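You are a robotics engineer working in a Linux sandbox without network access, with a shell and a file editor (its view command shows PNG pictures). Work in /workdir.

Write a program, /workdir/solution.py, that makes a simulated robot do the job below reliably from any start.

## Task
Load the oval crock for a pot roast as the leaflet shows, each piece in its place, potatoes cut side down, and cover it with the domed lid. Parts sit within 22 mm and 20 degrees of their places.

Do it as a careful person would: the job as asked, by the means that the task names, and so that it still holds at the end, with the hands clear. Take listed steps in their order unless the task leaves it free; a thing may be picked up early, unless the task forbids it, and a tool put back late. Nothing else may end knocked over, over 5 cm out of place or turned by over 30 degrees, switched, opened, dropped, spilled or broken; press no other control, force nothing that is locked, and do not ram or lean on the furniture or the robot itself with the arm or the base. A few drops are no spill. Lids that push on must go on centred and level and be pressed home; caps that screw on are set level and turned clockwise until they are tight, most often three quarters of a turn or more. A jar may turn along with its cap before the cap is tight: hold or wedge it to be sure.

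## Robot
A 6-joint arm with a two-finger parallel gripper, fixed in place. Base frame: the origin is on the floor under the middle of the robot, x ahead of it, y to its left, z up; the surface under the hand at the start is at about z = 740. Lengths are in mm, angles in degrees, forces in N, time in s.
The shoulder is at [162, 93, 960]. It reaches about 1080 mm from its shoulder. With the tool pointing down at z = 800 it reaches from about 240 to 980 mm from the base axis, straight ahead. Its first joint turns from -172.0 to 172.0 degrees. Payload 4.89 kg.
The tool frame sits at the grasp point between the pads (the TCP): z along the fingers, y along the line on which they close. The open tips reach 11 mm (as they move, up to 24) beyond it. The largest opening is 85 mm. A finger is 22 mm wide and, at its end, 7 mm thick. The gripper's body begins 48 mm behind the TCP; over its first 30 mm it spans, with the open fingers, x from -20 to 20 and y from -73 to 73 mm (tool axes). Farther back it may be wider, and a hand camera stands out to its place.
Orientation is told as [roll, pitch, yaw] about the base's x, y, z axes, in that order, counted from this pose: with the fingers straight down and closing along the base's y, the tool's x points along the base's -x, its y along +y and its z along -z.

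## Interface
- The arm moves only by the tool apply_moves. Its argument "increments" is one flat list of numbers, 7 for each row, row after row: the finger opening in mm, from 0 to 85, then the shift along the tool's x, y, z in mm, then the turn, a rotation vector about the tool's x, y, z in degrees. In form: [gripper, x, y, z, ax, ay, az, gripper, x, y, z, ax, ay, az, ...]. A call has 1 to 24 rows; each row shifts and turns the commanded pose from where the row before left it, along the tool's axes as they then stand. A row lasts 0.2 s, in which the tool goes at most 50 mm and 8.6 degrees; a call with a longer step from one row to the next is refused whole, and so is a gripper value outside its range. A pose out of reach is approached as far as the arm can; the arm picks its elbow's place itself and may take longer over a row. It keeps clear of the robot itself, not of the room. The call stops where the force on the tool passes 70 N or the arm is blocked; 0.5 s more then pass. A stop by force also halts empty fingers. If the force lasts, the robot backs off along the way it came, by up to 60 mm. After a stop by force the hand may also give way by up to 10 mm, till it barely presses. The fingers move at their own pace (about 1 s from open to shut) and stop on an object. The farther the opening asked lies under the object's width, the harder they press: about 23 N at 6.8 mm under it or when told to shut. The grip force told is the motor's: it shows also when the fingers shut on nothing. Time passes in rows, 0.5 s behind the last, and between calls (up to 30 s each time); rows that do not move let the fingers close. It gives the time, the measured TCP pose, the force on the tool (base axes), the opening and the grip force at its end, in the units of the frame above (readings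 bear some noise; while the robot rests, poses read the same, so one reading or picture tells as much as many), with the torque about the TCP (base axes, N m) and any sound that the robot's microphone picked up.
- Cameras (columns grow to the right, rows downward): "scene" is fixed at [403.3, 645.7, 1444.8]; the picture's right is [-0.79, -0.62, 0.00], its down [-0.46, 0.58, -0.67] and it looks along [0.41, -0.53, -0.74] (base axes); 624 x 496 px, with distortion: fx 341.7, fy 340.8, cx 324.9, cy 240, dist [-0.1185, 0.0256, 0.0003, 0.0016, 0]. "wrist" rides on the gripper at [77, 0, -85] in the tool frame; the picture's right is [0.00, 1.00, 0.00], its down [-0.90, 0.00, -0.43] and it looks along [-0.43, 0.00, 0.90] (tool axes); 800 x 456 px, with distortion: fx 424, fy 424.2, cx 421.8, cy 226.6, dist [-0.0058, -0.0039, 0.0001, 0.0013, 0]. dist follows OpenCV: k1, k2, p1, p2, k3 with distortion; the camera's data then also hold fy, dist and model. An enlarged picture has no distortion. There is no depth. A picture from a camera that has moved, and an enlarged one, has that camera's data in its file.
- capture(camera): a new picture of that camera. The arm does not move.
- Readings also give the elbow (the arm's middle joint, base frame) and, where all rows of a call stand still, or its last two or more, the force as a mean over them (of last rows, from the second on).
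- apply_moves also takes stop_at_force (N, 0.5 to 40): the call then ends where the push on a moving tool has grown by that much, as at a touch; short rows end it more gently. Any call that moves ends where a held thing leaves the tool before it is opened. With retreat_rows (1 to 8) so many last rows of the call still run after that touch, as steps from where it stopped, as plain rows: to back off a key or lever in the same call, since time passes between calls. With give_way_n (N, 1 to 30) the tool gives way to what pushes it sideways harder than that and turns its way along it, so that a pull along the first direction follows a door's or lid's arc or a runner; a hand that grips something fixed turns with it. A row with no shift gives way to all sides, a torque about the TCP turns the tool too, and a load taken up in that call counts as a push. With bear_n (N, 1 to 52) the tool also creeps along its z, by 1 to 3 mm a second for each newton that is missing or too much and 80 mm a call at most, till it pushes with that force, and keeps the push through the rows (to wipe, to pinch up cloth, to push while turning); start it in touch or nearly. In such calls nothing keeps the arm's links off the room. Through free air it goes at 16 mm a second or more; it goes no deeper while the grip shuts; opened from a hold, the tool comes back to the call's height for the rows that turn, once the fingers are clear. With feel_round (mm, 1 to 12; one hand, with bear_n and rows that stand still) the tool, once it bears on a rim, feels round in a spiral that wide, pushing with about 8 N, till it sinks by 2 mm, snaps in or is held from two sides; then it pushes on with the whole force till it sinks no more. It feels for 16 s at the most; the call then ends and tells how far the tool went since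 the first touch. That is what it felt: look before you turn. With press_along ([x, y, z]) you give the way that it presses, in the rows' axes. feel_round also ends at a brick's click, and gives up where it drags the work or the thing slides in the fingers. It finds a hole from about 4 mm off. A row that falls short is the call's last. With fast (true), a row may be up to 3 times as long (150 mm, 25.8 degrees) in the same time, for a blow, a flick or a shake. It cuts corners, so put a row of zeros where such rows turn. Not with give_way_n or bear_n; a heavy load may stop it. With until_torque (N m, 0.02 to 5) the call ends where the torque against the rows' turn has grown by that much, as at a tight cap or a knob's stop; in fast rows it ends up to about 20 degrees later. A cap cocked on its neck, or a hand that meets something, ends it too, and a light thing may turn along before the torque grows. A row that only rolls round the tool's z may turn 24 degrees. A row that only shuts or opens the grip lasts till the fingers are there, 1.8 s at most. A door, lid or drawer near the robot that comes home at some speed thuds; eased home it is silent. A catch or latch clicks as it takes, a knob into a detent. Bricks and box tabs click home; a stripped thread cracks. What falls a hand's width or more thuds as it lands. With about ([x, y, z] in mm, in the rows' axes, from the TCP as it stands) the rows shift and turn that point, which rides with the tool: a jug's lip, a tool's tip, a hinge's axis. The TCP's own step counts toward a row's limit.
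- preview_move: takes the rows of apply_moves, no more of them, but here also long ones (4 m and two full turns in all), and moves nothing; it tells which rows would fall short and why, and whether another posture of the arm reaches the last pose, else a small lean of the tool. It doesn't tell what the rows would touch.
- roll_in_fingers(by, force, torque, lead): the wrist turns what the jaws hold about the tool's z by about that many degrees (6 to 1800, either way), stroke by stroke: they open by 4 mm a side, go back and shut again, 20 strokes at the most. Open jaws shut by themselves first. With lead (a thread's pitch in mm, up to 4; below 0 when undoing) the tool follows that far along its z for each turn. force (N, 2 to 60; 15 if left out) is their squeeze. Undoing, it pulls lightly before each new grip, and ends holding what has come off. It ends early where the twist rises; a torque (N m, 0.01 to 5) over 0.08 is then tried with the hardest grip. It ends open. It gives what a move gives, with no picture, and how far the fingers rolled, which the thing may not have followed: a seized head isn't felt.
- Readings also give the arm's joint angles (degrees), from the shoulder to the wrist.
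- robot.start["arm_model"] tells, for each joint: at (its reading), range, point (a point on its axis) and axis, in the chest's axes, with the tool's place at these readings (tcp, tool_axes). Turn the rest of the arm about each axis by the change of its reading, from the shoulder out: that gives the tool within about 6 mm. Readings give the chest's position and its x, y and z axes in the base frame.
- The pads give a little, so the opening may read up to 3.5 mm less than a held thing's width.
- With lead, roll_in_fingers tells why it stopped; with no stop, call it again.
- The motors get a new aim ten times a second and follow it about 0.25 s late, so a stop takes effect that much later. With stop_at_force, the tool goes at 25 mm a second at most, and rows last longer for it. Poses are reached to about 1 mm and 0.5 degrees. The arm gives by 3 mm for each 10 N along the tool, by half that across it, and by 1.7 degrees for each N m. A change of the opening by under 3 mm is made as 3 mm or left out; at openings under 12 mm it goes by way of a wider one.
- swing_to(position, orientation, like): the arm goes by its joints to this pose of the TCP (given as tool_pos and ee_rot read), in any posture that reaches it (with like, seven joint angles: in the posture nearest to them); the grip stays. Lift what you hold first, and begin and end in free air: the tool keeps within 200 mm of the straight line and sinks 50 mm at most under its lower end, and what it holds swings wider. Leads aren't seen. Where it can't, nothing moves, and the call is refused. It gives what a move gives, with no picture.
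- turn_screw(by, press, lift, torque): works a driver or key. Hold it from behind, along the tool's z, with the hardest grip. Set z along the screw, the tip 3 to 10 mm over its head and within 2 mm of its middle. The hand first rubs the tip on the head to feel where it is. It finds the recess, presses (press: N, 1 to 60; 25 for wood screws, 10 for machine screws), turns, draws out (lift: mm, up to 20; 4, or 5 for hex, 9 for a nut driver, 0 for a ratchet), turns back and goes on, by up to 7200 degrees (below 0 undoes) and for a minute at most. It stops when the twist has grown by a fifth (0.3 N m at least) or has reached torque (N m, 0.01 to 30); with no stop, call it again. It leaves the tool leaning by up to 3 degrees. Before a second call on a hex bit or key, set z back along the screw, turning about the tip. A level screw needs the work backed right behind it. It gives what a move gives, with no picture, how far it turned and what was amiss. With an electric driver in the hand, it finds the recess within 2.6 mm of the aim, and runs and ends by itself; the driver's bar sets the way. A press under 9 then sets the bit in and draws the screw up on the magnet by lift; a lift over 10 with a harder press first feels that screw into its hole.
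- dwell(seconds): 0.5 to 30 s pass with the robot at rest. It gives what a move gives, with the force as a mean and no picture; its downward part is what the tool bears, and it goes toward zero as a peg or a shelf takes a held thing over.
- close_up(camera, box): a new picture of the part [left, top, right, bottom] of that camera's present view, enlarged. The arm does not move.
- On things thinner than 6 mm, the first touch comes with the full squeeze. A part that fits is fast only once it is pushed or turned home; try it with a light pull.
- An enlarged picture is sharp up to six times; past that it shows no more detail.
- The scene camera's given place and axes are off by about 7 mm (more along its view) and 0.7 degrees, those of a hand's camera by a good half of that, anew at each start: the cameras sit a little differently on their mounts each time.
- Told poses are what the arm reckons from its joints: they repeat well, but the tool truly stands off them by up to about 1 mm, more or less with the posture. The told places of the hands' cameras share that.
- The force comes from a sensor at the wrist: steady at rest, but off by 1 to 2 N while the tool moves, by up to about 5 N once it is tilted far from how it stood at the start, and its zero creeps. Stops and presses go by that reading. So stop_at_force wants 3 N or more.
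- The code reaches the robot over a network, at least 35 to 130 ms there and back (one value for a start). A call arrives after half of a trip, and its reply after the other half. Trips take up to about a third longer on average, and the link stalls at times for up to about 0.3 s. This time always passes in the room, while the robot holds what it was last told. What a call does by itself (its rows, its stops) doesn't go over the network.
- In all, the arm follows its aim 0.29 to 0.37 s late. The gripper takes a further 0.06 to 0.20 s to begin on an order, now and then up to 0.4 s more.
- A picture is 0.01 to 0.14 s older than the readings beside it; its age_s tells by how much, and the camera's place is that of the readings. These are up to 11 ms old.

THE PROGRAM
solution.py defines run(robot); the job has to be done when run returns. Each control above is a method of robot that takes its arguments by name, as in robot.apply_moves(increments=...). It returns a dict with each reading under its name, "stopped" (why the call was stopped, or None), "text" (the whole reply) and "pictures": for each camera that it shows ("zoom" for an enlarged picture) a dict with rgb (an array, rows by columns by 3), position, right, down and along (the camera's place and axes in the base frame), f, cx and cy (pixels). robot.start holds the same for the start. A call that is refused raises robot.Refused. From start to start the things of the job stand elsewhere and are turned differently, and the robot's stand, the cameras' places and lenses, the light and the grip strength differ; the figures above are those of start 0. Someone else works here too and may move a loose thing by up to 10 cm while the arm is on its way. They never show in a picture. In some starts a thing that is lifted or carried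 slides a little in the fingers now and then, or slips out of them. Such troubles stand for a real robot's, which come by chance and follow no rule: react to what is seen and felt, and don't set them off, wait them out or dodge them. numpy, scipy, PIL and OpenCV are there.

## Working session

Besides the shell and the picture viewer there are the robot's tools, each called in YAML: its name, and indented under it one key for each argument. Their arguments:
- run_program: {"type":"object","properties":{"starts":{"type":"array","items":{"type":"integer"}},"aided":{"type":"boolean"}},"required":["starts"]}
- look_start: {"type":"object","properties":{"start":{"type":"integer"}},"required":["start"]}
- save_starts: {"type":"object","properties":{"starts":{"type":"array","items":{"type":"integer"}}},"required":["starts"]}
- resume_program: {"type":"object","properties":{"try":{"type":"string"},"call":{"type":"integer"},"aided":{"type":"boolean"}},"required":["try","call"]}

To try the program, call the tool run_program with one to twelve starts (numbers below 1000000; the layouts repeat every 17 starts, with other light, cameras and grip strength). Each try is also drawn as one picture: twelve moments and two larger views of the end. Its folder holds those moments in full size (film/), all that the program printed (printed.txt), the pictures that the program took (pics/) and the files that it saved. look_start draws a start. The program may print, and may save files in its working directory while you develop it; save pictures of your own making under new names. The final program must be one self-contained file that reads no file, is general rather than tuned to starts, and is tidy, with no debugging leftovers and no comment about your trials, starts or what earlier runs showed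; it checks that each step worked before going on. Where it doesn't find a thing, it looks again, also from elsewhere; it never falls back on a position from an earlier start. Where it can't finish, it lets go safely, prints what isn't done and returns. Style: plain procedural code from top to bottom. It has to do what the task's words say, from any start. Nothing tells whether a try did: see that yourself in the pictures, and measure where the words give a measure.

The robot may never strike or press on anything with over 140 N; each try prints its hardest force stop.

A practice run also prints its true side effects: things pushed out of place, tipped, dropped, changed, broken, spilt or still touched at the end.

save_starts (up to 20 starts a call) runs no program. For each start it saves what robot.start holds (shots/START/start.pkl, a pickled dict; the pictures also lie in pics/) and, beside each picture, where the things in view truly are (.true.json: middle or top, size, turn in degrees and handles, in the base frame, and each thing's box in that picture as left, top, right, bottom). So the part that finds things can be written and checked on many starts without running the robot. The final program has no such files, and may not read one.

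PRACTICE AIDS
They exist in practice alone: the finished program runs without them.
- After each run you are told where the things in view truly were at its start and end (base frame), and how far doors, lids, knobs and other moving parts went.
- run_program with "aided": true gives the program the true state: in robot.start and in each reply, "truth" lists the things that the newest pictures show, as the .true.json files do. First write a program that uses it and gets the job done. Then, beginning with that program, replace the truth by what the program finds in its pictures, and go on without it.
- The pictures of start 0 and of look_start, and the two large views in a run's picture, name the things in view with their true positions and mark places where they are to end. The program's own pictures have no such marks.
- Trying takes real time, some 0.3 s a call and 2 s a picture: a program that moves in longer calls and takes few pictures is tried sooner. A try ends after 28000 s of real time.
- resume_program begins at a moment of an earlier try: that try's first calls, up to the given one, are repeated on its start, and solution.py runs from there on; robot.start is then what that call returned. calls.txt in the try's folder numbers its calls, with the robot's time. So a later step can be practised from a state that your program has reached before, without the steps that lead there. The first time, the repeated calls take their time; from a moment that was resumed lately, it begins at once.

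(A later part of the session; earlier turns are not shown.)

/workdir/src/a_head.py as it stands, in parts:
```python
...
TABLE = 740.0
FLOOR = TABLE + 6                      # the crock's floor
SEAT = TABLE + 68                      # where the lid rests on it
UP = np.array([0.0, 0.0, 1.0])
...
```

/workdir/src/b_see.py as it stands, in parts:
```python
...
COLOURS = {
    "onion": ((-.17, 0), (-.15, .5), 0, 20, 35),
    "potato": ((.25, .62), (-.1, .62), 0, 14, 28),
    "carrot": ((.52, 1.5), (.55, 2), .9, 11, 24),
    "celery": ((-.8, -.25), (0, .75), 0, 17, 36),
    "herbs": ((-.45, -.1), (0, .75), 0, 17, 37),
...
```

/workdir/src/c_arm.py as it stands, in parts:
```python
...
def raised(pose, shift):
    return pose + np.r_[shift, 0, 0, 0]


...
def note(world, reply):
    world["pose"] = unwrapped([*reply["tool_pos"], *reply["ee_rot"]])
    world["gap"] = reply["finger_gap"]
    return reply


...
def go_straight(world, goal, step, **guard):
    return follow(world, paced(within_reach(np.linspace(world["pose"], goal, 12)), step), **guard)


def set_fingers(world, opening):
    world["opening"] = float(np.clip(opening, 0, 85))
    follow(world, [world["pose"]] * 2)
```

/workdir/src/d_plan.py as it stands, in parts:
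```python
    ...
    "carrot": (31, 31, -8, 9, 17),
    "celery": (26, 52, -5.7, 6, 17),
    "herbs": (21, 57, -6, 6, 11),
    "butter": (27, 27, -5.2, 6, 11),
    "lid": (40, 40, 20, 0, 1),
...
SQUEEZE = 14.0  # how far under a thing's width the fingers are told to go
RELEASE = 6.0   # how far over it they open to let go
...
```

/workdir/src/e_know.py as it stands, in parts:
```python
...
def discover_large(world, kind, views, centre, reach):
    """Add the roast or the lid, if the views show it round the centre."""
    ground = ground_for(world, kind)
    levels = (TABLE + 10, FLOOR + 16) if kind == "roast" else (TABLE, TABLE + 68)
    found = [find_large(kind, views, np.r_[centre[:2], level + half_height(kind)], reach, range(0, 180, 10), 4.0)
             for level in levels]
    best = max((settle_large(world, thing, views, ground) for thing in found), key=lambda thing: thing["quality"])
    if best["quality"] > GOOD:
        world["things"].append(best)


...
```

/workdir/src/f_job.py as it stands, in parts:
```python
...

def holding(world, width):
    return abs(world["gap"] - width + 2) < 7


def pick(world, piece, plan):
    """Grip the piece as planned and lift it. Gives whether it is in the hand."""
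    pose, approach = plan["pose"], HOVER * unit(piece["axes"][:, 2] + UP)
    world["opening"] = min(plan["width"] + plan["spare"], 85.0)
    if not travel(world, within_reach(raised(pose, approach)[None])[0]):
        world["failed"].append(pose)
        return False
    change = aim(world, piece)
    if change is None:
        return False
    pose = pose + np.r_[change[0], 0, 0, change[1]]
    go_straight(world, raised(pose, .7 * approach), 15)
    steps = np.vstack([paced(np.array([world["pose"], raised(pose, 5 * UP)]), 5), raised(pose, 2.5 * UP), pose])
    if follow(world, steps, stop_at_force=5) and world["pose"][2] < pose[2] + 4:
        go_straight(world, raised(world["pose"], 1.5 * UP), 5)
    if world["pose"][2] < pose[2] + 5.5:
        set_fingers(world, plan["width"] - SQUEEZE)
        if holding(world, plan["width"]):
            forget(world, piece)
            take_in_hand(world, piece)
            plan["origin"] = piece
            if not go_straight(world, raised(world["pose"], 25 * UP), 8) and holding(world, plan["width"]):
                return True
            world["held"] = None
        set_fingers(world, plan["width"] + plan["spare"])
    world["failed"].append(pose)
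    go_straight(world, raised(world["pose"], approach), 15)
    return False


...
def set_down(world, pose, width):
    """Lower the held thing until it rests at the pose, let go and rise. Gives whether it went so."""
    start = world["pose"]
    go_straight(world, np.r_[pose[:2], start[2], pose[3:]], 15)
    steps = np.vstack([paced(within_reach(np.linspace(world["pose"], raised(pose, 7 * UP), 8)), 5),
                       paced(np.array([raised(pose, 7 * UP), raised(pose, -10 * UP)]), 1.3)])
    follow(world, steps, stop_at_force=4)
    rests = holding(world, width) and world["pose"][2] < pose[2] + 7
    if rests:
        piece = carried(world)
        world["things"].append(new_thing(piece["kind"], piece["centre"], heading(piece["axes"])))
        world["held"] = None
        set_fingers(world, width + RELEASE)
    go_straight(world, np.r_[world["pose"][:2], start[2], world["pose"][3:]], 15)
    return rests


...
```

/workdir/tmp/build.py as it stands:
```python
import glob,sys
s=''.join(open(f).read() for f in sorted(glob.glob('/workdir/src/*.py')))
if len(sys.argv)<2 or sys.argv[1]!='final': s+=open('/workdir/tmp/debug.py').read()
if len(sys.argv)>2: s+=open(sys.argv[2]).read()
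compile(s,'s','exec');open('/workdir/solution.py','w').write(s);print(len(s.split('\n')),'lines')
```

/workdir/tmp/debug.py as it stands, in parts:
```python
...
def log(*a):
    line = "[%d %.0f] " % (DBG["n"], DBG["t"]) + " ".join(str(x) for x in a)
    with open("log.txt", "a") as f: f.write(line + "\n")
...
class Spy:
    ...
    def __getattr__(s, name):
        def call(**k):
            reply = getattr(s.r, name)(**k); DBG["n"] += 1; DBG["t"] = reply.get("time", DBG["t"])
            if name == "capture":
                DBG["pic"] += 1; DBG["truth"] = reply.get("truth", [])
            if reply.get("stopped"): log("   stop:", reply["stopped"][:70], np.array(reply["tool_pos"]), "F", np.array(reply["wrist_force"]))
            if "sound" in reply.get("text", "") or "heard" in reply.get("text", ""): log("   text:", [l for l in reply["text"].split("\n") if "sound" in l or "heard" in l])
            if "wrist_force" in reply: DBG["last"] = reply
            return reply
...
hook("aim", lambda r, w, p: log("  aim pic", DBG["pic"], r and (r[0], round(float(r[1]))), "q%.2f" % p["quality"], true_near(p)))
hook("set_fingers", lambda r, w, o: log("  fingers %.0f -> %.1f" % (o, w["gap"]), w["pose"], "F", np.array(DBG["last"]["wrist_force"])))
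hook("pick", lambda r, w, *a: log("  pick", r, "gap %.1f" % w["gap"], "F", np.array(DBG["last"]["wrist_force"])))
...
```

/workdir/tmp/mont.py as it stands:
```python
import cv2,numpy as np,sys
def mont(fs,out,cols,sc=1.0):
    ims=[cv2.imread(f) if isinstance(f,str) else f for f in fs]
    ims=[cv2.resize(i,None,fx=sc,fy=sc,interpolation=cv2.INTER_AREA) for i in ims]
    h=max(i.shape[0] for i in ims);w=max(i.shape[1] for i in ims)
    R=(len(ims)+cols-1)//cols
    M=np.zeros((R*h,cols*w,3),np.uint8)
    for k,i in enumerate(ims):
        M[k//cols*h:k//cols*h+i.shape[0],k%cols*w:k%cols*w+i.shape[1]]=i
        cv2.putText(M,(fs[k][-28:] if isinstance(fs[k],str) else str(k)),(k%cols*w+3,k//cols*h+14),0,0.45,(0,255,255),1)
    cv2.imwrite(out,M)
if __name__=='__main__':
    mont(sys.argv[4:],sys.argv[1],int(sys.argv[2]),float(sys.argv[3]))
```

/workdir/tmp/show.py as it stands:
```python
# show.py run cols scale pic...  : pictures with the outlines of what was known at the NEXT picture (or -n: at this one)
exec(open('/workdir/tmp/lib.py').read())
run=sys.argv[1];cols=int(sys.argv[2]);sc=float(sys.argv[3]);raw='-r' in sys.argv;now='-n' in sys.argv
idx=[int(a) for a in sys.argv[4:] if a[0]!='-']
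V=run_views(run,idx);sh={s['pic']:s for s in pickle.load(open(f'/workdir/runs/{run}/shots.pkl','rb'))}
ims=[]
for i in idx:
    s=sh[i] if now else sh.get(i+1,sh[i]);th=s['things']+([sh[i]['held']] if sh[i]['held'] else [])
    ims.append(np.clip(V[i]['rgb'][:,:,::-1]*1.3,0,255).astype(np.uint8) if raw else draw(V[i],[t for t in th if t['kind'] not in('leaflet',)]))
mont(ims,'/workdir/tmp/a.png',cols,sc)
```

View /workdir/runs/010_start0/film.png

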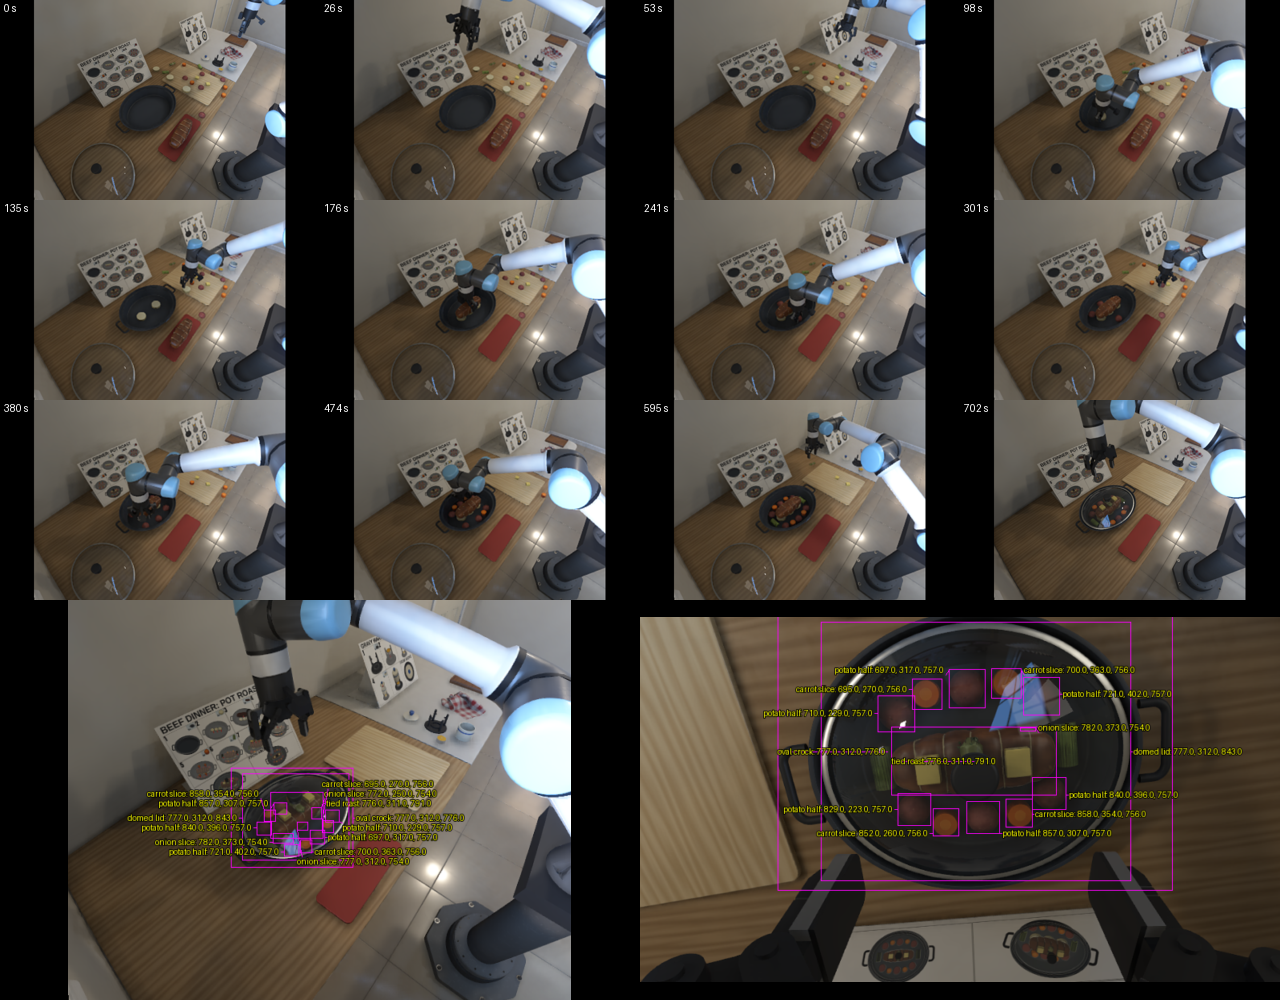

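```bash
cd /workdir && sed -n '278,284p' runs/010_start0/calls.txt; cat > solution.py <<'E'
import numpy as np
def run(robot):
    def g(o,n=2):
        r=robot.apply_moves(increments=[o,0,0,0,0,0,0]*n)
        return r
    r=robot.close_up(camera='wrist',box=[300,200,550,420])
    print([(t['name'],t['size'],t['centre'],t['yaw']) for t in r.get('truth',[])])
    for o in (30,29,28.5,28,27.5,27,26.5,26,25.5,25):
        g(36);r=g(o,3)
        print(o,r['finger_gap'],r['gripper_force'],r['wrist_force'])
    print(r['text'])
    g(36)
E
```

```text
278 626.9 s apply_moves
279 627.0 s capture
280 628.0 s apply_moves
281 630.3 s apply_moves
282 631.8 s apply_moves
283 633.4 s apply_moves
284 638.1 s apply_moves
```

resume_program:
  try: "010_start0"
  call: 281
  aided: true

```text
start 0: the program ran to its end; ended at 663 s after 22 calls; force stops 0; side effects: none; picture: runs/011_start0/film.png
truly, at the start (base frame, mm): oval crock middle [777.0, 312.0, 776.0], turned -93.0 degrees; tied roast middle [534.0, 322.0, 779.0], turned -85.0 degrees; domed lid middle [711.0, 714.0, 783.0], turned -84.0 degrees; onion slice middle [859.0, -8.0, 758.0], turned -100.0 degrees; onion slice middle [695.0, 18.0, 758.0], turned -95.0 degrees; onion slice middle [1015.0, -30.0, 748.0], turned -99.0 degrees; potato half middle [629.0, -278.0, 751.0], turned -153.0 degrees; potato half middle [509.0, 130.0, 751.0], turned 77.0 degrees; potato half middle [769.0, -80.0, 761.0], turned 97.0 degrees; potato half middle [535.0, -252.0, 761.0], turned -146.0 degrees; potato half middle [692.0, -207.0, 761.0], turned 17.0 degrees; potato half middle [626.0, -68.0, 761.0], turned -89.0 degrees; carrot slice middle [468.0, -107.0, 750.0], turned 24.0 degrees; carrot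 slice middle [488.0, -188.0, 750.0], turned -67.0 degrees; carrot slice middle [866.0, -213.0, 760.0], turned 173.0 degrees; carrot slice middle [700.0, -64.0, 760.0], turned -91.0 degrees
truly, at the end (base frame, mm): oval crock middle [777.0, 312.0, 776.0], turned -93.0 degrees; tied roast middle [776.0, 311.0, 791.0], turned -95.0 degrees; domed lid middle [711.0, 714.0, 783.0], turned -84.0 degrees; onion slice middle [772.0, 250.0, 754.0], turned -77.0 degrees; onion slice middle [777.0, 312.0, 754.0], turned -39.0 degrees; onion slice middle [782.0, 373.0, 754.0], turned -66.0 degrees; potato half middle [840.0, 396.0, 757.0], turned -34.0 degrees; potato half middle [721.0, 402.0, 757.0], turned 34.0 degrees; potato half middle [857.0, 307.0, 757.0], turned 124.0 degrees; potato half middle [829.0, 223.0, 757.0], turned -140.0 degrees; potato half middle [697.0, 317.0, 757.0], turned 60.0 degrees; potato half middle [710.0, 229.0, 757.0], turned -33.0 degrees; carrot slice middle [700.0, 363.0, 756.0], turned 73.0 degrees; carrot slice middle [852.0, 260.0, 756.0], turned 65.0 degrees; carrot slice middle [858.0, 354.0, 756.0], turned -177.0 degrees; carrot slice middle [695.0, 270.0, 756.0], turned -32.0 degrees
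[('oval crock', [426.0, 298.0, 72.0], [777.0, 312.0, 776.0], -93.0), ('tied roast', [180.0, 67.0, 58.0], [776.0, 311.0, 791.0], -95.0), ('domed lid', [277.0, 332.0, 87.0], [711.0, 714.0, 783.0], -84.0), ('onion slice', [55.0, 55.0, 16.0], [772.0, 250.0, 754.0], -77.0), ('onion slice', [55.0, 55.0, 16.0], [777.0, 312.0, 754.0], -39.0), ('onion slice', [55.0, 55.0, 16.0], [782.0, 373.0, 754.0], -66.0), ('potato half', [41.0, 41.0, 23.0], [840.0, 396.0, 757.0], -34.0), ('potato half', [41.0, 41.0, 23.0], [721.0, 402.0, 757.0], 34.0), ('potato half', [41.0, 41.0, 23.0], [857.0, 307.0, 757.0], 124.0), ('potato half', [41.0, 41.0, 23.0], [829.0, 223.0, 757.0], -140.0), ('potato half', [41.0, 41.0, 23.0], [697.0, 317.0, 757.0], 60.0), ('potato half', [41.0, 41.0, 23.0], [710.0, 229.0, 757.0], -33.0), ('carrot slice', [31.0, 31.0, 20.0], [700.0, 363.0, 756.0], 73.0), ('carrot slice', [31.0, 31.0, 20.0], [852.0, 260.0, 756.0], 65.0), ('carrot slice', [31.0, 31.0, 20.0], [858.0, 354.0, 756.0], -177.0), ('carrot slice', [31.0, 31.0, 20.0], [695.0, 270.0, 756.0], -32.0)]
30 30.4 0.1 [-0.1, 0.1, 0.7]
29 29.3 0.0 [-0.1, -0.2, 0.7]
28.5 28.5 0.0 [-0.3, 0.0, 0.7]
28 28.5 0.0 [0.0, -0.1, 0.8]
27.5 28.1 1.0 [-0.1, -0.2, 0.8]
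27 27.7 1.3 [0.0, -0.3, 0.8]
26.5 27.4 1.5 [0.1, -0.2, 0.8]
26 25.1 0.0 [0.1, -0.2, 0.6]
25.5 25.8 0.1 [-0.2, 0.0, 0.8]
25 25.5 1.9 [0.0, -0.1, 0.7]
time: 661.5
tool_pos: [699.9, -140.4, 774.5]
ee_rot: [-0.4, -0.3, 7.6]
wrist_force: [0.0, -0.1, 0.7]
mean force: [-0.07, -0.2, 0.7]
ft_torque: [0.01, 0.0, 0.01]
finger_gap: 25.5
gripper_force: 1.9
joint angles: [-24.1, 38.3, 0.0, 96.9, 135.6, 90.2, -31.7]
elbow: [303.0, -100.9, 1294.0]
joints allow a turn about the tool's z of: [200.0, -140.0]
chest position: [0.1, -0.1, 960.1]
chest axes: [[1.0, 0.0, 0.0], [0.0, 1.0, 0.0], [0.0, 0.0, 1.0]]
```

```bash
cd /workdir && ls runs/011_start0/pics runs/011_start0/film | tail -22; python3 tmp/mont.py tmp/a.png 2 0.8 $(ls runs/011_start0/pics/*zoom*.png | tail -1) $(ls runs/011_start0/film/* | tail -1)
```

```text
runs/011_start0/film:
00_0s.png
01_26s.png
02_53s.png
03_98s.png
04_135s.png
05_176s.png
06_228s.png
07_285s.png
08_360s.png
09_446s.png
10_560s.png
11_663s.png

runs/011_start0/pics:
325_zoom.json
325_zoom.png
```

View /workdir/tmp/a.png

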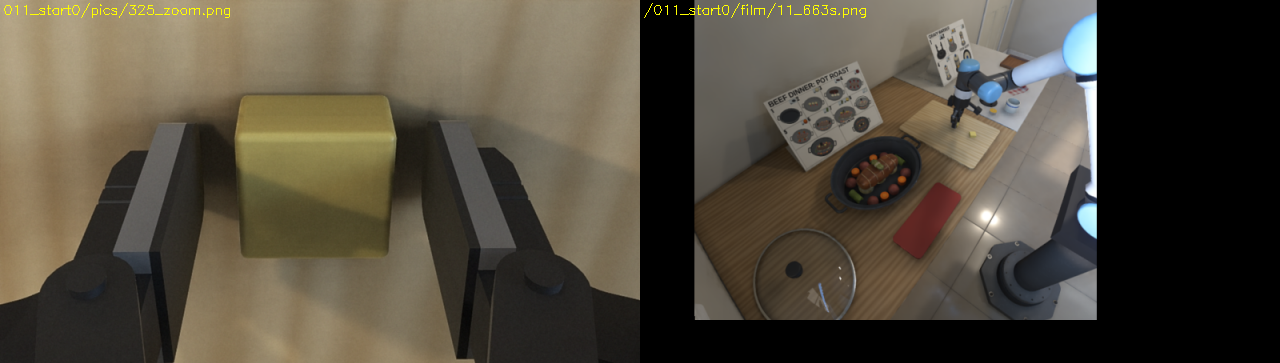

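```bash
cd /workdir && cat > solution.py <<'E'
import numpy as np
def run(robot):
    def g(o,n=2,dz=0):
        return robot.apply_moves(increments=[o,0,0,dz,0,0,0]*n)
    for o in (27,26,25.5,25,24.5,24):
        g(40);r=g(o,2);r2=g(o,3);r3=g(o,3,-6)
        robot.close_up(camera='wrist',box=[300,200,550,420])
        r4=g(o,3,6)
        print(o,[(x['finger_gap'],x['gripper_force'],x['wrist_force'][2]) for x in (r,r2,r3,r4)])
    g(36)
    robot.close_up(camera='wrist',box=[300,200,550,420])
E
```

```text
(no output)
```

resume_program:
  try: "010_start0"
  call: 281

```text
start 0: the program ran to its end; ended at 676 s after 38 calls; force stops 0; side effects: none; picture: runs/012_start0/film.png
truly, at the start (base frame, mm): oval crock middle [777.0, 312.0, 776.0], turned -93.0 degrees; tied roast middle [534.0, 322.0, 779.0], turned -85.0 degrees; domed lid middle [711.0, 714.0, 783.0], turned -84.0 degrees; onion slice middle [859.0, -8.0, 758.0], turned -100.0 degrees; onion slice middle [695.0, 18.0, 758.0], turned -95.0 degrees; onion slice middle [1015.0, -30.0, 748.0], turned -99.0 degrees; potato half middle [629.0, -278.0, 751.0], turned -153.0 degrees; potato half middle [509.0, 130.0, 751.0], turned 77.0 degrees; potato half middle [769.0, -80.0, 761.0], turned 97.0 degrees; potato half middle [535.0, -252.0, 761.0], turned -146.0 degrees; potato half middle [692.0, -207.0, 761.0], turned 17.0 degrees; potato half middle [626.0, -68.0, 761.0], turned -89.0 degrees; carrot slice middle [468.0, -107.0, 750.0], turned 24.0 degrees; carrot slice middle [488.0, -188.0, 750.0], turned -67.0 degrees; carrot slice middle [866.0, -213.0, 760.0], turned 173.0 degrees; carrot slice middle [700.0, -64.0, 760.0], turned -91.0 degrees
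truly, at the end (base frame, mm): oval crock middle [777.0, 312.0, 776.0], turned -93.0 degrees; tied roast middle [776.0, 311.0, 791.0], turned -95.0 degrees; domed lid middle [711.0, 714.0, 783.0], turned -84.0 degrees; onion slice middle [772.0, 250.0, 754.0], turned -77.0 degrees; onion slice middle [777.0, 312.0, 754.0], turned -39.0 degrees; onion slice middle [782.0, 373.0, 754.0], turned -66.0 degrees; potato half middle [840.0, 396.0, 757.0], turned -34.0 degrees; potato half middle [721.0, 402.0, 757.0], turned 34.0 degrees; potato half middle [857.0, 307.0, 757.0], turned 124.0 degrees; potato half middle [829.0, 223.0, 757.0], turned -140.0 degrees; potato half middle [697.0, 317.0, 757.0], turned 60.0 degrees; potato half middle [710.0, 229.0, 757.0], turned -33.0 degrees; carrot slice middle [700.0, 363.0, 756.0], turned 73.0 degrees; carrot slice middle [852.0, 260.0, 756.0], turned 65.0 degrees; carrot slice middle [858.0, 354.0, 756.0], turned -177.0 degrees; carrot slice middle [695.0, 270.0, 756.0], turned -32.0 degrees
27 [(27.7, 1.1, 0.8), (28.1, 1.1, 0.9), (28.1, 0.9, 0.2), (27.7, 0.7, 1.2)]
26 [(27.4, 2.6, 0.9), (27.4, 2.9, 0.8), (27.4, 2.4, 0.2), (27.4, 2.4, 0.6)]
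25.5 [(27.0, 4.0, 0.9), (27.0, 5.0, 0.8), (27.0, 4.5, 0.2), (27.0, 4.3, 1.5)]
25 [(27.0, 5.3, 1.2), (27.0, 5.0, 1.2), (27.0, 4.3, 0.2), (27.0, 4.6, 1.2)]
24.5 [(26.2, 5.8, 1.0), (26.2, 5.9, 0.8), (26.2, 6.4, 0.0), (26.2, 5.9, 1.1)]
24 [(26.2, 5.4, 3.6), (26.2, 5.8, 3.5), (26.2, 5.6, 0.0), (26.2, 6.3, 2.4)]
```

```bash
cd /workdir && python3 tmp/mont.py tmp/a.png 4 0.45 $(ls runs/012_start0/pics/*zoom*.png)
```

```text
(no output)
```

View /workdir/tmp/a.png

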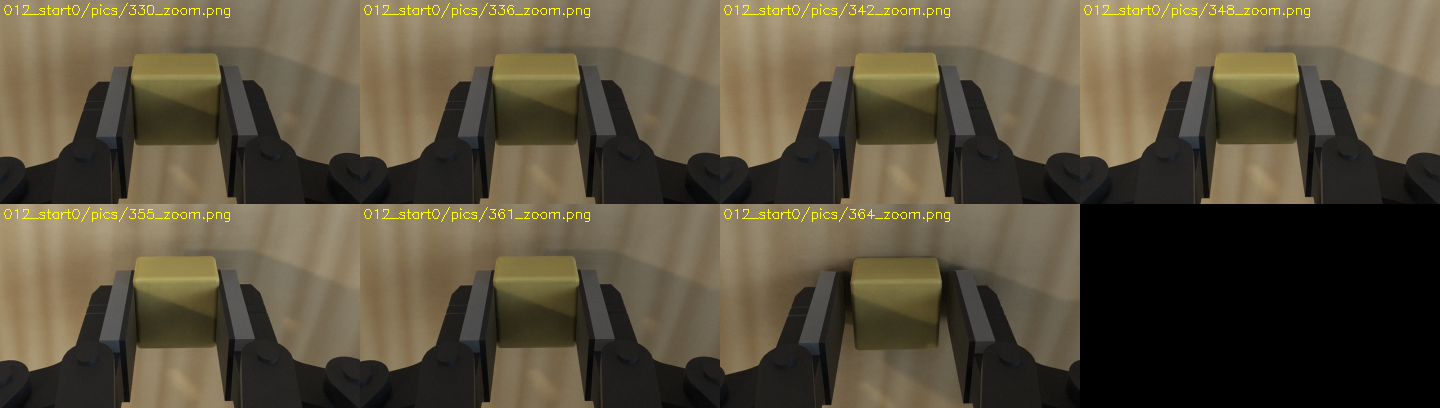

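```bash
cd /workdir && python3 -c "
import cv2
a=cv2.imread('runs/011_start0/film.png');cv2.imwrite('tmp/a.png',a[610:990,640:])"
```

```text
(no output)
```

View /workdir/tmp/a.png

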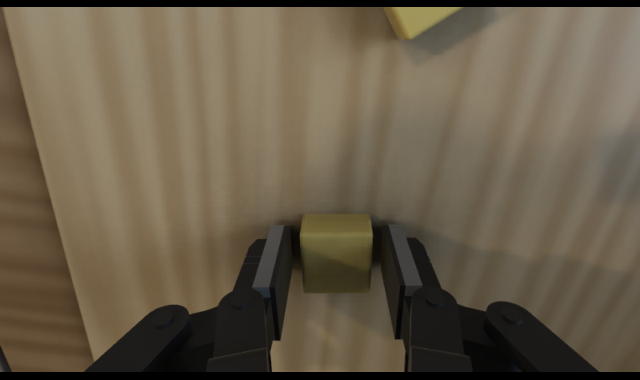

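```bash
cd /workdir && cat > solution.py <<'E'
import numpy as np
def run(robot):
    def g(o,n=2,dz=0):
        return robot.apply_moves(increments=[o,0,0,dz,0,0,0]*n)
    g(40,1,-1.0)
    for start,o in ((44,26.5),(36,26.5),(31,26.5),(44,26),(36,26),(31,26),(44,25.5),(36,25.5)):
        L=[]
        for k in range(6):
            g(start);r=g(o,3);L.append((r['finger_gap'],r['gripper_force']))
        print(start,o,L,r['tool_pos'][2])
    g(36)
E
```

```text
(no output)
```

resume_program:
  try: "010_start0"
  call: 281

```text
start 0: the program ran to its end; ended at 780 s after 98 calls; force stops 0; side effects: none; picture: runs/013_start0/film.png
truly, at the start (base frame, mm): oval crock middle [777.0, 312.0, 776.0], turned -93.0 degrees; tied roast middle [534.0, 322.0, 779.0], turned -85.0 degrees; domed lid middle [711.0, 714.0, 783.0], turned -84.0 degrees; onion slice middle [859.0, -8.0, 758.0], turned -100.0 degrees; onion slice middle [695.0, 18.0, 758.0], turned -95.0 degrees; onion slice middle [1015.0, -30.0, 748.0], turned -99.0 degrees; potato half middle [629.0, -278.0, 751.0], turned -153.0 degrees; potato half middle [509.0, 130.0, 751.0], turned 77.0 degrees; potato half middle [769.0, -80.0, 761.0], turned 97.0 degrees; potato half middle [535.0, -252.0, 761.0], turned -146.0 degrees; potato half middle [692.0, -207.0, 761.0], turned 17.0 degrees; potato half middle [626.0, -68.0, 761.0], turned -89.0 degrees; carrot slice middle [468.0, -107.0, 750.0], turned 24.0 degrees; carrot slice middle [488.0, -188.0, 750.0], turned -67.0 degrees; carrot slice middle [866.0, -213.0, 760.0], turned 173.0 degrees; carrot slice middle [700.0, -64.0, 760.0], turned -91.0 degrees
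truly, at the end (base frame, mm): oval crock middle [777.0, 312.0, 776.0], turned -93.0 degrees; tied roast middle [776.0, 311.0, 791.0], turned -95.0 degrees; domed lid middle [711.0, 714.0, 783.0], turned -84.0 degrees; onion slice middle [772.0, 250.0, 754.0], turned -77.0 degrees; onion slice middle [777.0, 312.0, 754.0], turned -39.0 degrees; onion slice middle [782.0, 373.0, 754.0], turned -66.0 degrees; potato half middle [840.0, 396.0, 757.0], turned -34.0 degrees; potato half middle [721.0, 402.0, 757.0], turned 34.0 degrees; potato half middle [857.0, 307.0, 757.0], turned 124.0 degrees; potato half middle [829.0, 223.0, 757.0], turned -140.0 degrees; potato half middle [697.0, 317.0, 757.0], turned 60.0 degrees; potato half middle [710.0, 229.0, 757.0], turned -33.0 degrees; carrot slice middle [700.0, 363.0, 756.0], turned 73.0 degrees; carrot slice middle [852.0, 260.0, 756.0], turned 65.0 degrees; carrot slice middle [858.0, 354.0, 756.0], turned -177.0 degrees; carrot slice middle [695.0, 270.0, 756.0], turned -32.0 degrees
44 26.5 [(27.4, 2.2), (27.4, 1.9), (27.4, 2.3), (27.4, 1.8), (27.4, 1.7), (27.4, 2.2)] 776.1
36 26.5 [(27.4, 2.3), (27.4, 2.0), (27.4, 1.8), (27.4, 2.2), (27.4, 1.9), (27.4, 2.3)] 775.4
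31 26.5 [(27.4, 2.0), (27.4, 1.8), (27.4, 1.7), (27.4, 1.8), (27.4, 2.3), (27.4, 2.0)] 775.7
44 26 [(27.4, 1.8), (27.4, 2.0), (27.4, 2.6), (27.4, 2.5), (27.4, 1.5), (27.4, 2.4)] 775.9
36 26 [(27.4, 2.2), (27.4, 2.3), (27.4, 2.5), (27.4, 2.3), (27.4, 2.4), (27.4, 2.3)] 775.7
31 26 [(27.4, 2.3), (27.4, 2.1), (27.4, 2.5), (27.4, 2.2), (27.4, 2.5), (27.4, 2.5)] 775.8
44 25.5 [(27.0, 3.2), (27.0, 3.9), (27.4, 3.1), (27.0, 4.2), (27.4, 3.4), (27.0, 3.9)] 775.7
36 25.5 [(27.4, 3.2), (27.0, 4.5), (27.4, 3.6), (27.0, 4.4), (27.4, 2.8), (27.0, 4.5)] 775.9
```

```bash
cd /workdir
python3 tmp/show.py 010_start0 3 0.66 -n 23 24 26 27 44 45 56 57 62 63 65 66 71 72 73
```

```text
(no output)
```

View /workdir/tmp/a.png

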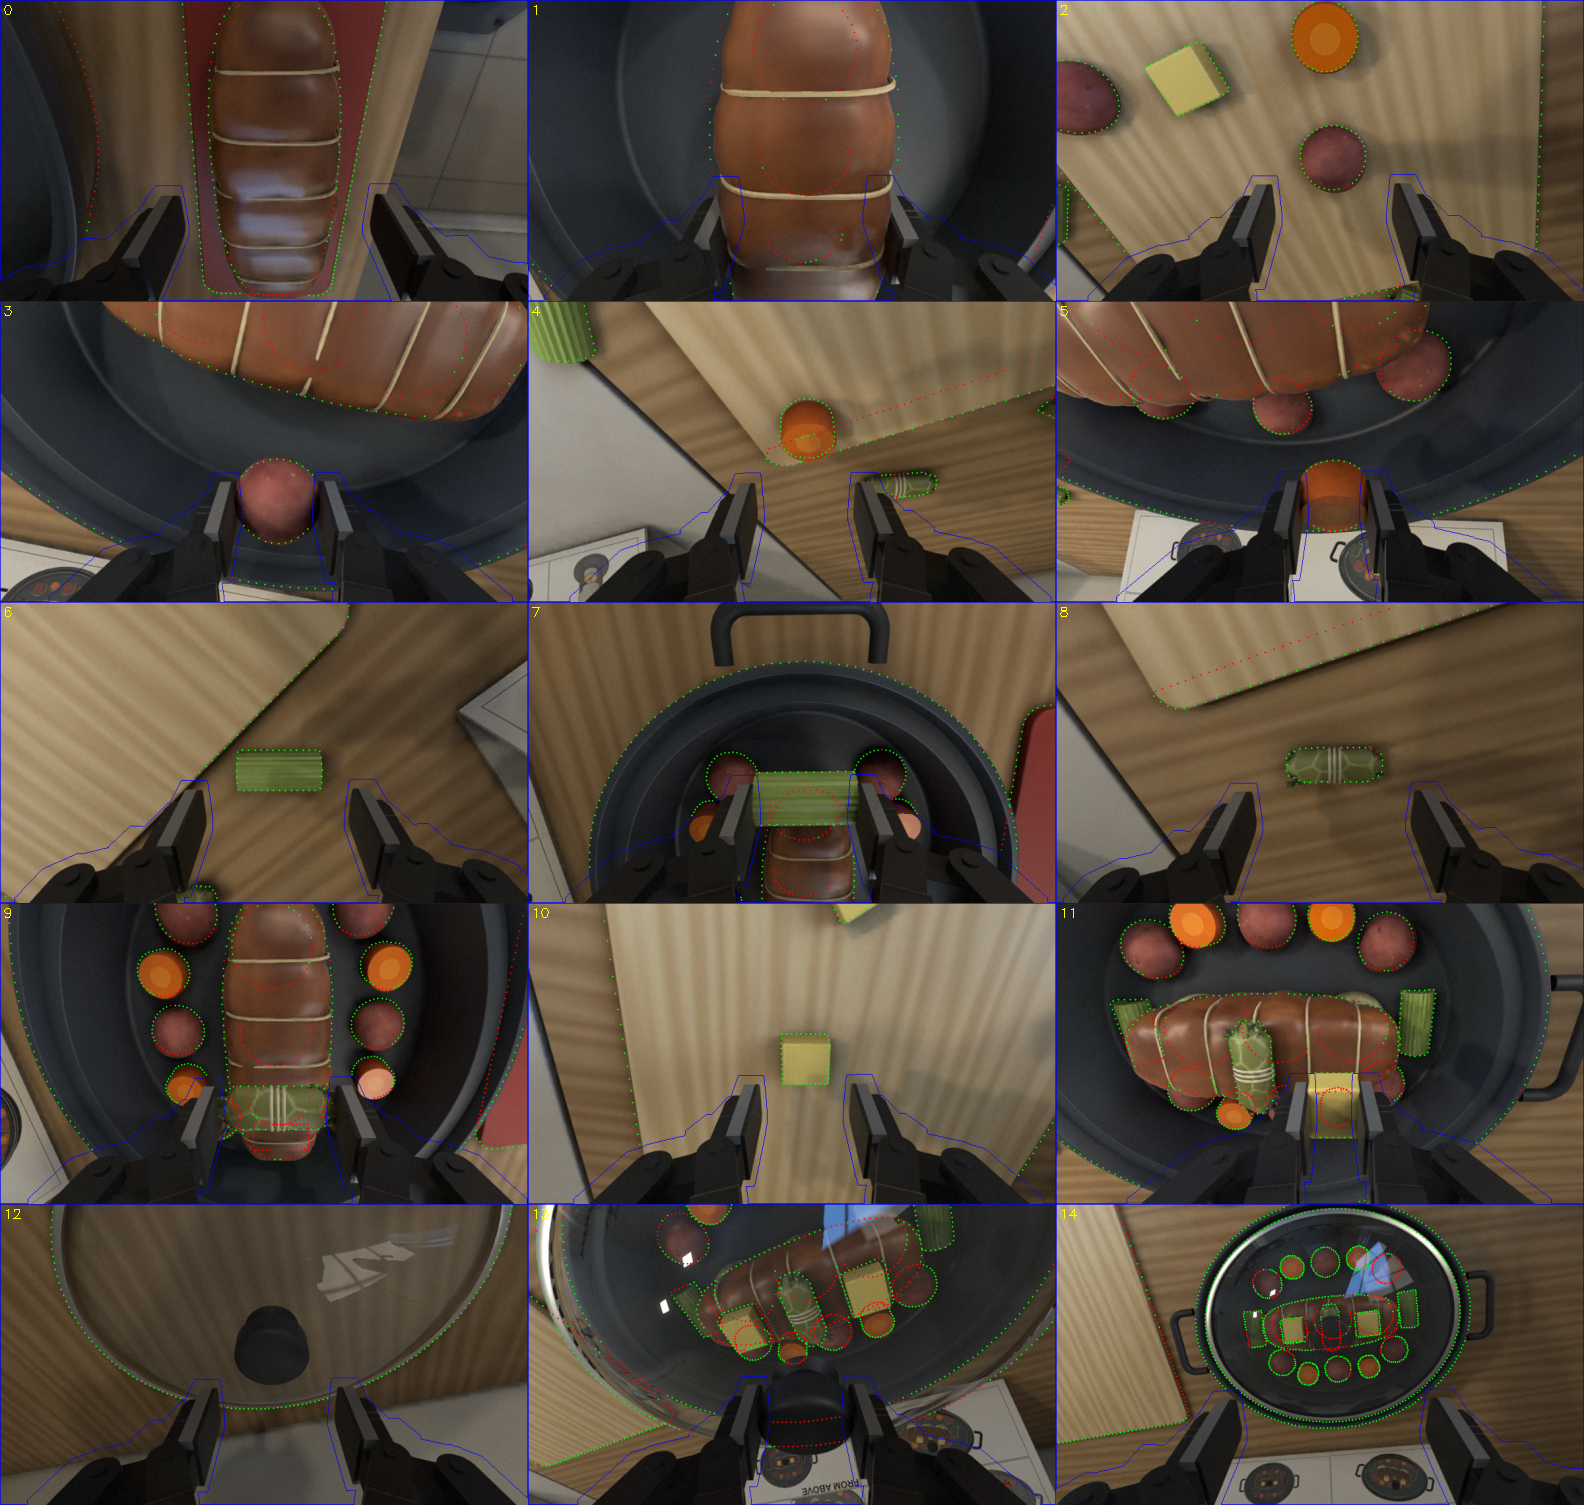

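```bash
cd /workdir && python3 - <<'E'
def sub(f,*pairs):
    s=open(f).read()
    for a,b in pairs:
        assert a in s,(f,a)
        s=s.replace(a,b)
    open(f,'w').write(s)
open('tmp/sub.py','w').write('''def sub(f,*pairs):
    f='/workdir/'+f;s=open(f).read()
    for a,b in pairs:
        if isinstance(a,tuple):
            i=s.index(a[0]);j=s.index(a[1],i) if a[1] else len(s);s=s[:i]+b+s[j:]
        else:
            assert a in s,(f,a)
            s=s.replace(a,b)
    open(f,'w').write(s)
''')
sub('src/a_head.py',('SEAT = TABLE + 68 ','SEAT = TABLE + 60 '))
sub('src/c_arm.py',('''    world["gap"] = reply["finger_gap"]''','''    world["gap"], world["squeeze"] = reply["finger_gap"], reply["gripper_force"]'''))
sub('src/d_plan.py',('"butter": (27, 27, -5.2, 6, 11)','"butter": (28, 28, -4.8, 6, 11)'),('"celery": (26, 52,','"celery": (26, 51,'))
sub('src/e_know.py',('(TABLE, TABLE + 68)','(TABLE, SEAT)'))
sub('src/f_job.py',('''def holding(world, width):
    return abs(world["gap"] - width + 2) < 7
''','''def holding(world, width):
    return world["squeeze"] > .6 and abs(world["gap"] - width + 2) < 7


def grip(world, kind, width):
    """Close on a piece. Butter gets just the light squeeze that holds it."""
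    if kind != "butter":
        set_fingers(world, width - SQUEEZE)
        return
    for opening in width - np.array([2, 3.2, 4.4]):
        set_fingers(world, opening)
        if world["squeeze"] > 1.4:
            return
        set_fingers(world, width + RELEASE)
'''),('''        set_fingers(world, plan["width"] - SQUEEZE)
        if holding''','''        grip(world, piece["kind"], plan["width"])
        if holding'''),
('''    start = world["pose"]
    go_straight(world, np.r_[pose[:2], start[2], pose[3:]], 15)''','''    start, beyond = world["pose"], 2.5 if world["held"]["kind"] in COLOURS else 6
    go_straight(world, np.r_[pose[:2], start[2], pose[3:]], 15)'''),('raised(pose, -10 * UP)','raised(pose, -beyond * UP)'))
sub('tmp/debug.py',('''log("  fingers %.0f -> %.1f" % (o, w["gap"])''','''log("  fingers %.0f -> %.1f (%.1f N)" % (o, w["gap"], w["squeeze"])'''),
('''log("   stop:", reply["stopped"][:70],''','''log("   stop:", "touch" if "as much as was asked" in reply["stopped"] else reply["stopped"][:150],'''))
E
python3 tmp/build.py
```

```text
1298 lines
```

run_program:
  starts: [1,2,3,4]
  aided: true

```text
start 1: the program ran to its end; ended at 839 s after 369 calls; force stops 0; side effects: pr celery broken; picture: runs/014_start1/film.png
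truly, at the start (base frame, mm): oval crock middle [830.0, 392.0, 776.0], turned -90.0 degrees; tied roast middle [576.0, 432.0, 779.0], turned -90.0 degrees; domed lid middle [759.0, 787.0, 783.0], turned -84.0 degrees; onion slice middle [909.0, 92.0, 758.0], turned -100.0 degrees; onion slice middle [964.0, -14.0, 755.0], turned 133.0 degrees; onion slice middle [960.0, -117.0, 755.0], turned 19.0 degrees; potato half middle [587.0, 153.0, 760.0], turned 36.0 degrees; potato half middle [595.0, 74.0, 761.0], turned -175.0 degrees; potato half middle [521.0, -80.0, 751.0], turned 77.0 degrees; potato half middle [752.0, -126.0, 761.0], turned 51.0 degrees; potato half middle [661.0, -41.0, 761.0], turned 171.0 degrees; potato half middle [676.0, 32.0, 761.0], turned -89.0 degrees; carrot slice middle [600.0, -194.0, 750.0], turned 163.0 degrees; carrot slice middle [815.0, -80.0, 760.0], turned 120.0 degrees; carrot slice middle [633.0, 302.0, 756.0], turned 58.0 degrees; carrot slice middle [750.0, 36.0, 760.0], turned -91.0 degrees
truly, at the end (base frame, mm): oval crock middle [830.0, 393.0, 776.0], turned -91.0 degrees; tied roast middle [831.0, 389.0, 791.0], turned -93.0 degrees; domed lid middle [830.0, 391.0, 843.0], turned -179.0 degrees; onion slice middle [829.0, 332.0, 754.0], turned 54.0 degrees; potato half middle [775.0, 479.0, 757.0], turned -55.0 degrees; potato half middle [911.0, 385.0, 757.0], turned -156.0 degrees; potato half middle [892.0, 475.0, 757.0], turned 129.0 degrees; potato half middle [751.0, 395.0, 757.0], turned 86.0 degrees; potato half middle [886.0, 305.0, 757.0], turned 148.0 degrees; potato half middle [769.0, 307.0, 757.0], turned -45.0 degrees; carrot slice middle [907.0, 344.0, 756.0], turned -153.0 degrees; carrot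 slice middle [751.0, 346.0, 756.0], turned 177.0 degrees; carrot slice middle [754.0, 440.0, 756.0], turned 169.0 degrees; carrot slice middle [911.0, 436.0, 756.0], turned -96.0 degrees; celery piece middle [828.0, 276.0, 754.0], turned 88.0 degrees; celery piece middle [831.0, 506.0, 754.0], turned 89.0 degrees
The crock is loaded and covered.
t=839 cpu=48 calls=369 {'MOVE': 21, 'pick False': 1, 'LOST': 1, 'SEARCH': 1}

start 2: the program ran to its end; ended at 802 s after 375 calls; force stops 0; side effects: pr onion broken; pr butter broken; pr butter broken; picture: runs/014_start2/film.png
truly, at the start (base frame, mm): oval crock middle [837.0, 284.0, 776.0], turned -89.0 degrees; tied roast middle [584.0, 313.0, 779.0], turned -87.0 degrees; domed lid middle [759.0, 722.0, 783.0], turned -93.0 degrees; onion slice middle [909.0, -8.0, 758.0], turned -100.0 degrees; onion slice middle [954.0, -195.0, 757.0], turned 95.0 degrees; onion slice middle [786.0, 5.0, 758.0], turned -162.0 degrees; potato half middle [517.0, 178.0, 758.0], turned -154.0 degrees; potato half middle [593.0, -252.0, 761.0], turned -120.0 degrees; potato half middle [576.0, 87.0, 751.0], turned -22.0 degrees; potato half middle [617.0, -123.0, 761.0], turned 175.0 degrees; potato half middle [526.0, -86.0, 751.0], turned 162.0 degrees; potato half middle [676.0, -68.0, 761.0], turned -89.0 degrees; carrot slice middle [603.0, -3.0, 760.0], turned -128.0 degrees; carrot slice middle [814.0, -284.0, 750.0], turned 110.0 degrees; carrot slice middle [1068.0, -9.0, 750.0], turned -6.0 degrees; carrot slice middle [750.0, -64.0, 760.0], turned -91.0 degrees
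truly, at the end (base frame, mm): oval crock middle [839.0, 283.0, 776.0], turned -90.0 degrees; tied roast middle [829.0, 285.0, 791.0], turned -92.0 degrees; domed lid middle [836.0, 284.0, 843.0], turned -179.0 degrees; onion slice middle [831.0, 350.0, 754.0], turned -34.0 degrees; onion slice middle [830.0, 287.0, 754.0], turned 121.0 degrees; onion slice middle [830.0, 225.0, 754.0], turned -129.0 degrees; potato half middle [887.0, 201.0, 757.0], turned 161.0 degrees; potato half middle [751.0, 284.0, 757.0], turned -65.0 degrees; potato half middle [771.0, 200.0, 757.0], turned 55.0 degrees; potato half middle [887.0, 376.0, 757.0], turned -121.0 degrees; potato half middle [771.0, 371.0, 757.0], turned 153.0 degrees; potato half middle [906.0, 287.0, 757.0], turned -65.0 degrees; carrot slice middle [752.0, 241.0, 756.0], turned -131.0 degrees; carrot slice middle [905.0, 242.0, 756.0], turned 124.0 degrees; carrot slice middle [906.0, 333.0, 756.0], turned -13.0 degrees; carrot slice middle [752.0, 332.0, 756.0], turned -120.0 degrees
The crock is loaded and covered.
t=802 cpu=45 calls=375 {'MOVE': 22, 'pick False': 2}

start 3: the program ran to its end; ended at 1015 s after 449 calls; force stops 0; side effects: none; picture: runs/014_start3/film.png
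truly, at the start (base frame, mm): oval crock middle [847.0, 363.0, 776.0], turned -91.0 degrees; tied roast middle [594.0, 360.0, 779.0], turned -89.0 degrees; domed lid middle [726.0, 761.0, 783.0], turned -94.0 degrees; onion slice middle [909.0, 42.0, 758.0], turned -100.0 degrees; onion slice middle [929.0, -50.0, 758.0], turned -173.0 degrees; onion slice middle [849.0, -74.0, 758.0], turned 156.0 degrees; potato half middle [530.0, 143.0, 751.0], turned 107.0 degrees; potato half middle [665.0, -144.0, 761.0], turned 5.0 degrees; potato half middle [656.0, 164.0, 751.0], turned -85.0 degrees; potato half middle [551.0, -98.0, 758.0], turned 47.0 degrees; potato half middle [808.0, 86.0, 761.0], turned -71.0 degrees; potato half middle [676.0, -18.0, 761.0], turned -89.0 degrees; carrot slice middle [520.0, 40.0, 750.0], turned -150.0 degrees; carrot slice middle [1013.0, 55.0, 750.0], turned 48.0 degrees; carrot slice middle [648.0, -238.0, 750.0], turned 94.0 degrees; carrot slice middle [750.0, -14.0, 760.0], turned -91.0 degrees
truly, at the end (base frame, mm): oval crock middle [847.0, 363.0, 776.0], turned -91.0 degrees; tied roast middle [850.0, 363.0, 791.0], turned -92.0 degrees; domed lid middle [726.0, 761.0, 783.0], turned -94.0 degrees; onion slice middle [848.0, 301.0, 754.0], turned -83.0 degrees; onion slice middle [851.0, 424.0, 754.0], turned -140.0 degrees; onion slice middle [849.0, 364.0, 754.0], turned -141.0 degrees; potato half middle [788.0, 274.0, 757.0], turned 69.0 degrees; potato half middle [768.0, 362.0, 757.0], turned -89.0 degrees; potato half middle [790.0, 450.0, 757.0], turned -115.0 degrees; carrot slice middle [928.0, 316.0, 756.0], turned -170.0 degrees; carrot slice middle [770.0, 410.0, 756.0], turned 128.0 degrees; carrot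 slice middle [768.0, 317.0, 756.0], turned -98.0 degrees; celery piece middle [849.0, 474.0, 754.0], turned 89.0 degrees; celery piece middle [848.0, 248.0, 754.0], turned 89.0 degrees; butter pat middle [849.0, 318.0, 828.0], turned -92.0 degrees; butter pat middle [615.0, 36.0, 757.0], turned -125.0 degrees
Not done: potato, butter, lid
t=1014 cpu=82 calls=449 {'MOVE': 19, 'staging': 1, 'pick False': 1, 'LOST': 7, 'SEARCH': 4}

start 4: the program ran to its end; ended at 720 s after 337 calls; force stops 0; side effects: none; picture: runs/014_start4/film.png
truly, at the start (base frame, mm): oval crock middle [742.0, 359.0, 776.0], turned -91.0 degrees; tied roast middle [488.0, 333.0, 779.0], turned -96.0 degrees; domed lid middle [640.0, 736.0, 783.0], turned -88.0 degrees; onion slice middle [809.0, 42.0, 758.0], turned -100.0 degrees; onion slice middle [753.0, -252.0, 748.0], turned 51.0 degrees; onion slice middle [981.0, -218.0, 748.0], turned -55.0 degrees; potato half middle [481.0, 10.0, 761.0], turned 95.0 degrees; potato half middle [582.0, 66.0, 761.0], turned -85.0 degrees; potato half middle [650.0, -259.0, 751.0], turned -59.0 degrees; potato half middle [715.0, -99.0, 761.0], turned -160.0 degrees; potato half middle [488.0, 195.0, 761.0], turned 124.0 degrees; potato half middle [576.0, -18.0, 761.0], turned -89.0 degrees; carrot slice middle [987.0, 51.0, 750.0], turned -32.0 degrees; carrot slice middle [475.0, -196.0, 760.0], turned 105.0 degrees; carrot slice middle [583.0, -234.0, 750.0], turned -175.0 degrees; carrot slice middle [650.0, -14.0, 760.0], turned -91.0 degrees
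truly, at the end (base frame, mm): oval crock middle [731.0, 355.0, 776.0], turned -91.0 degrees; tied roast middle [739.0, 357.0, 791.0], turned -93.0 degrees; domed lid middle [733.0, 357.0, 843.0], turned 179.0 degrees; onion slice middle [736.0, 296.0, 754.0], turned -81.0 degrees; onion slice middle [736.0, 356.0, 754.0], turned 144.0 degrees; onion slice middle [740.0, 418.0, 754.0], turned -12.0 degrees; potato half middle [676.0, 444.0, 757.0], turned 113.0 degrees; potato half middle [799.0, 441.0, 757.0], turned -42.0 degrees; potato half middle [655.0, 360.0, 757.0], turned -7.0 degrees; potato half middle [829.0, 360.0, 757.0], turned -122.0 degrees; potato half middle [793.0, 269.0, 757.0], turned 76.0 degrees; potato half middle [675.0, 271.0, 757.0], turned -38.0 degrees; carrot slice middle [816.0, 400.0, 756.0], turned 14.0 degrees; carrot slice middle [655.0, 314.0, 756.0], turned 143.0 degrees; carrot slice middle [657.0, 406.0, 756.0], turned -180.0 degrees; carrot slice middle [814.0, 311.0, 756.0], turned -127.0 degrees
The crock is loaded and covered.
t=720 cpu=53 calls=337 {'MOVE': 22, 'pick False': 1, 'PUT FAILED': 1, 'TRAVEL FAILED': 1, 'LOST': 1}
```

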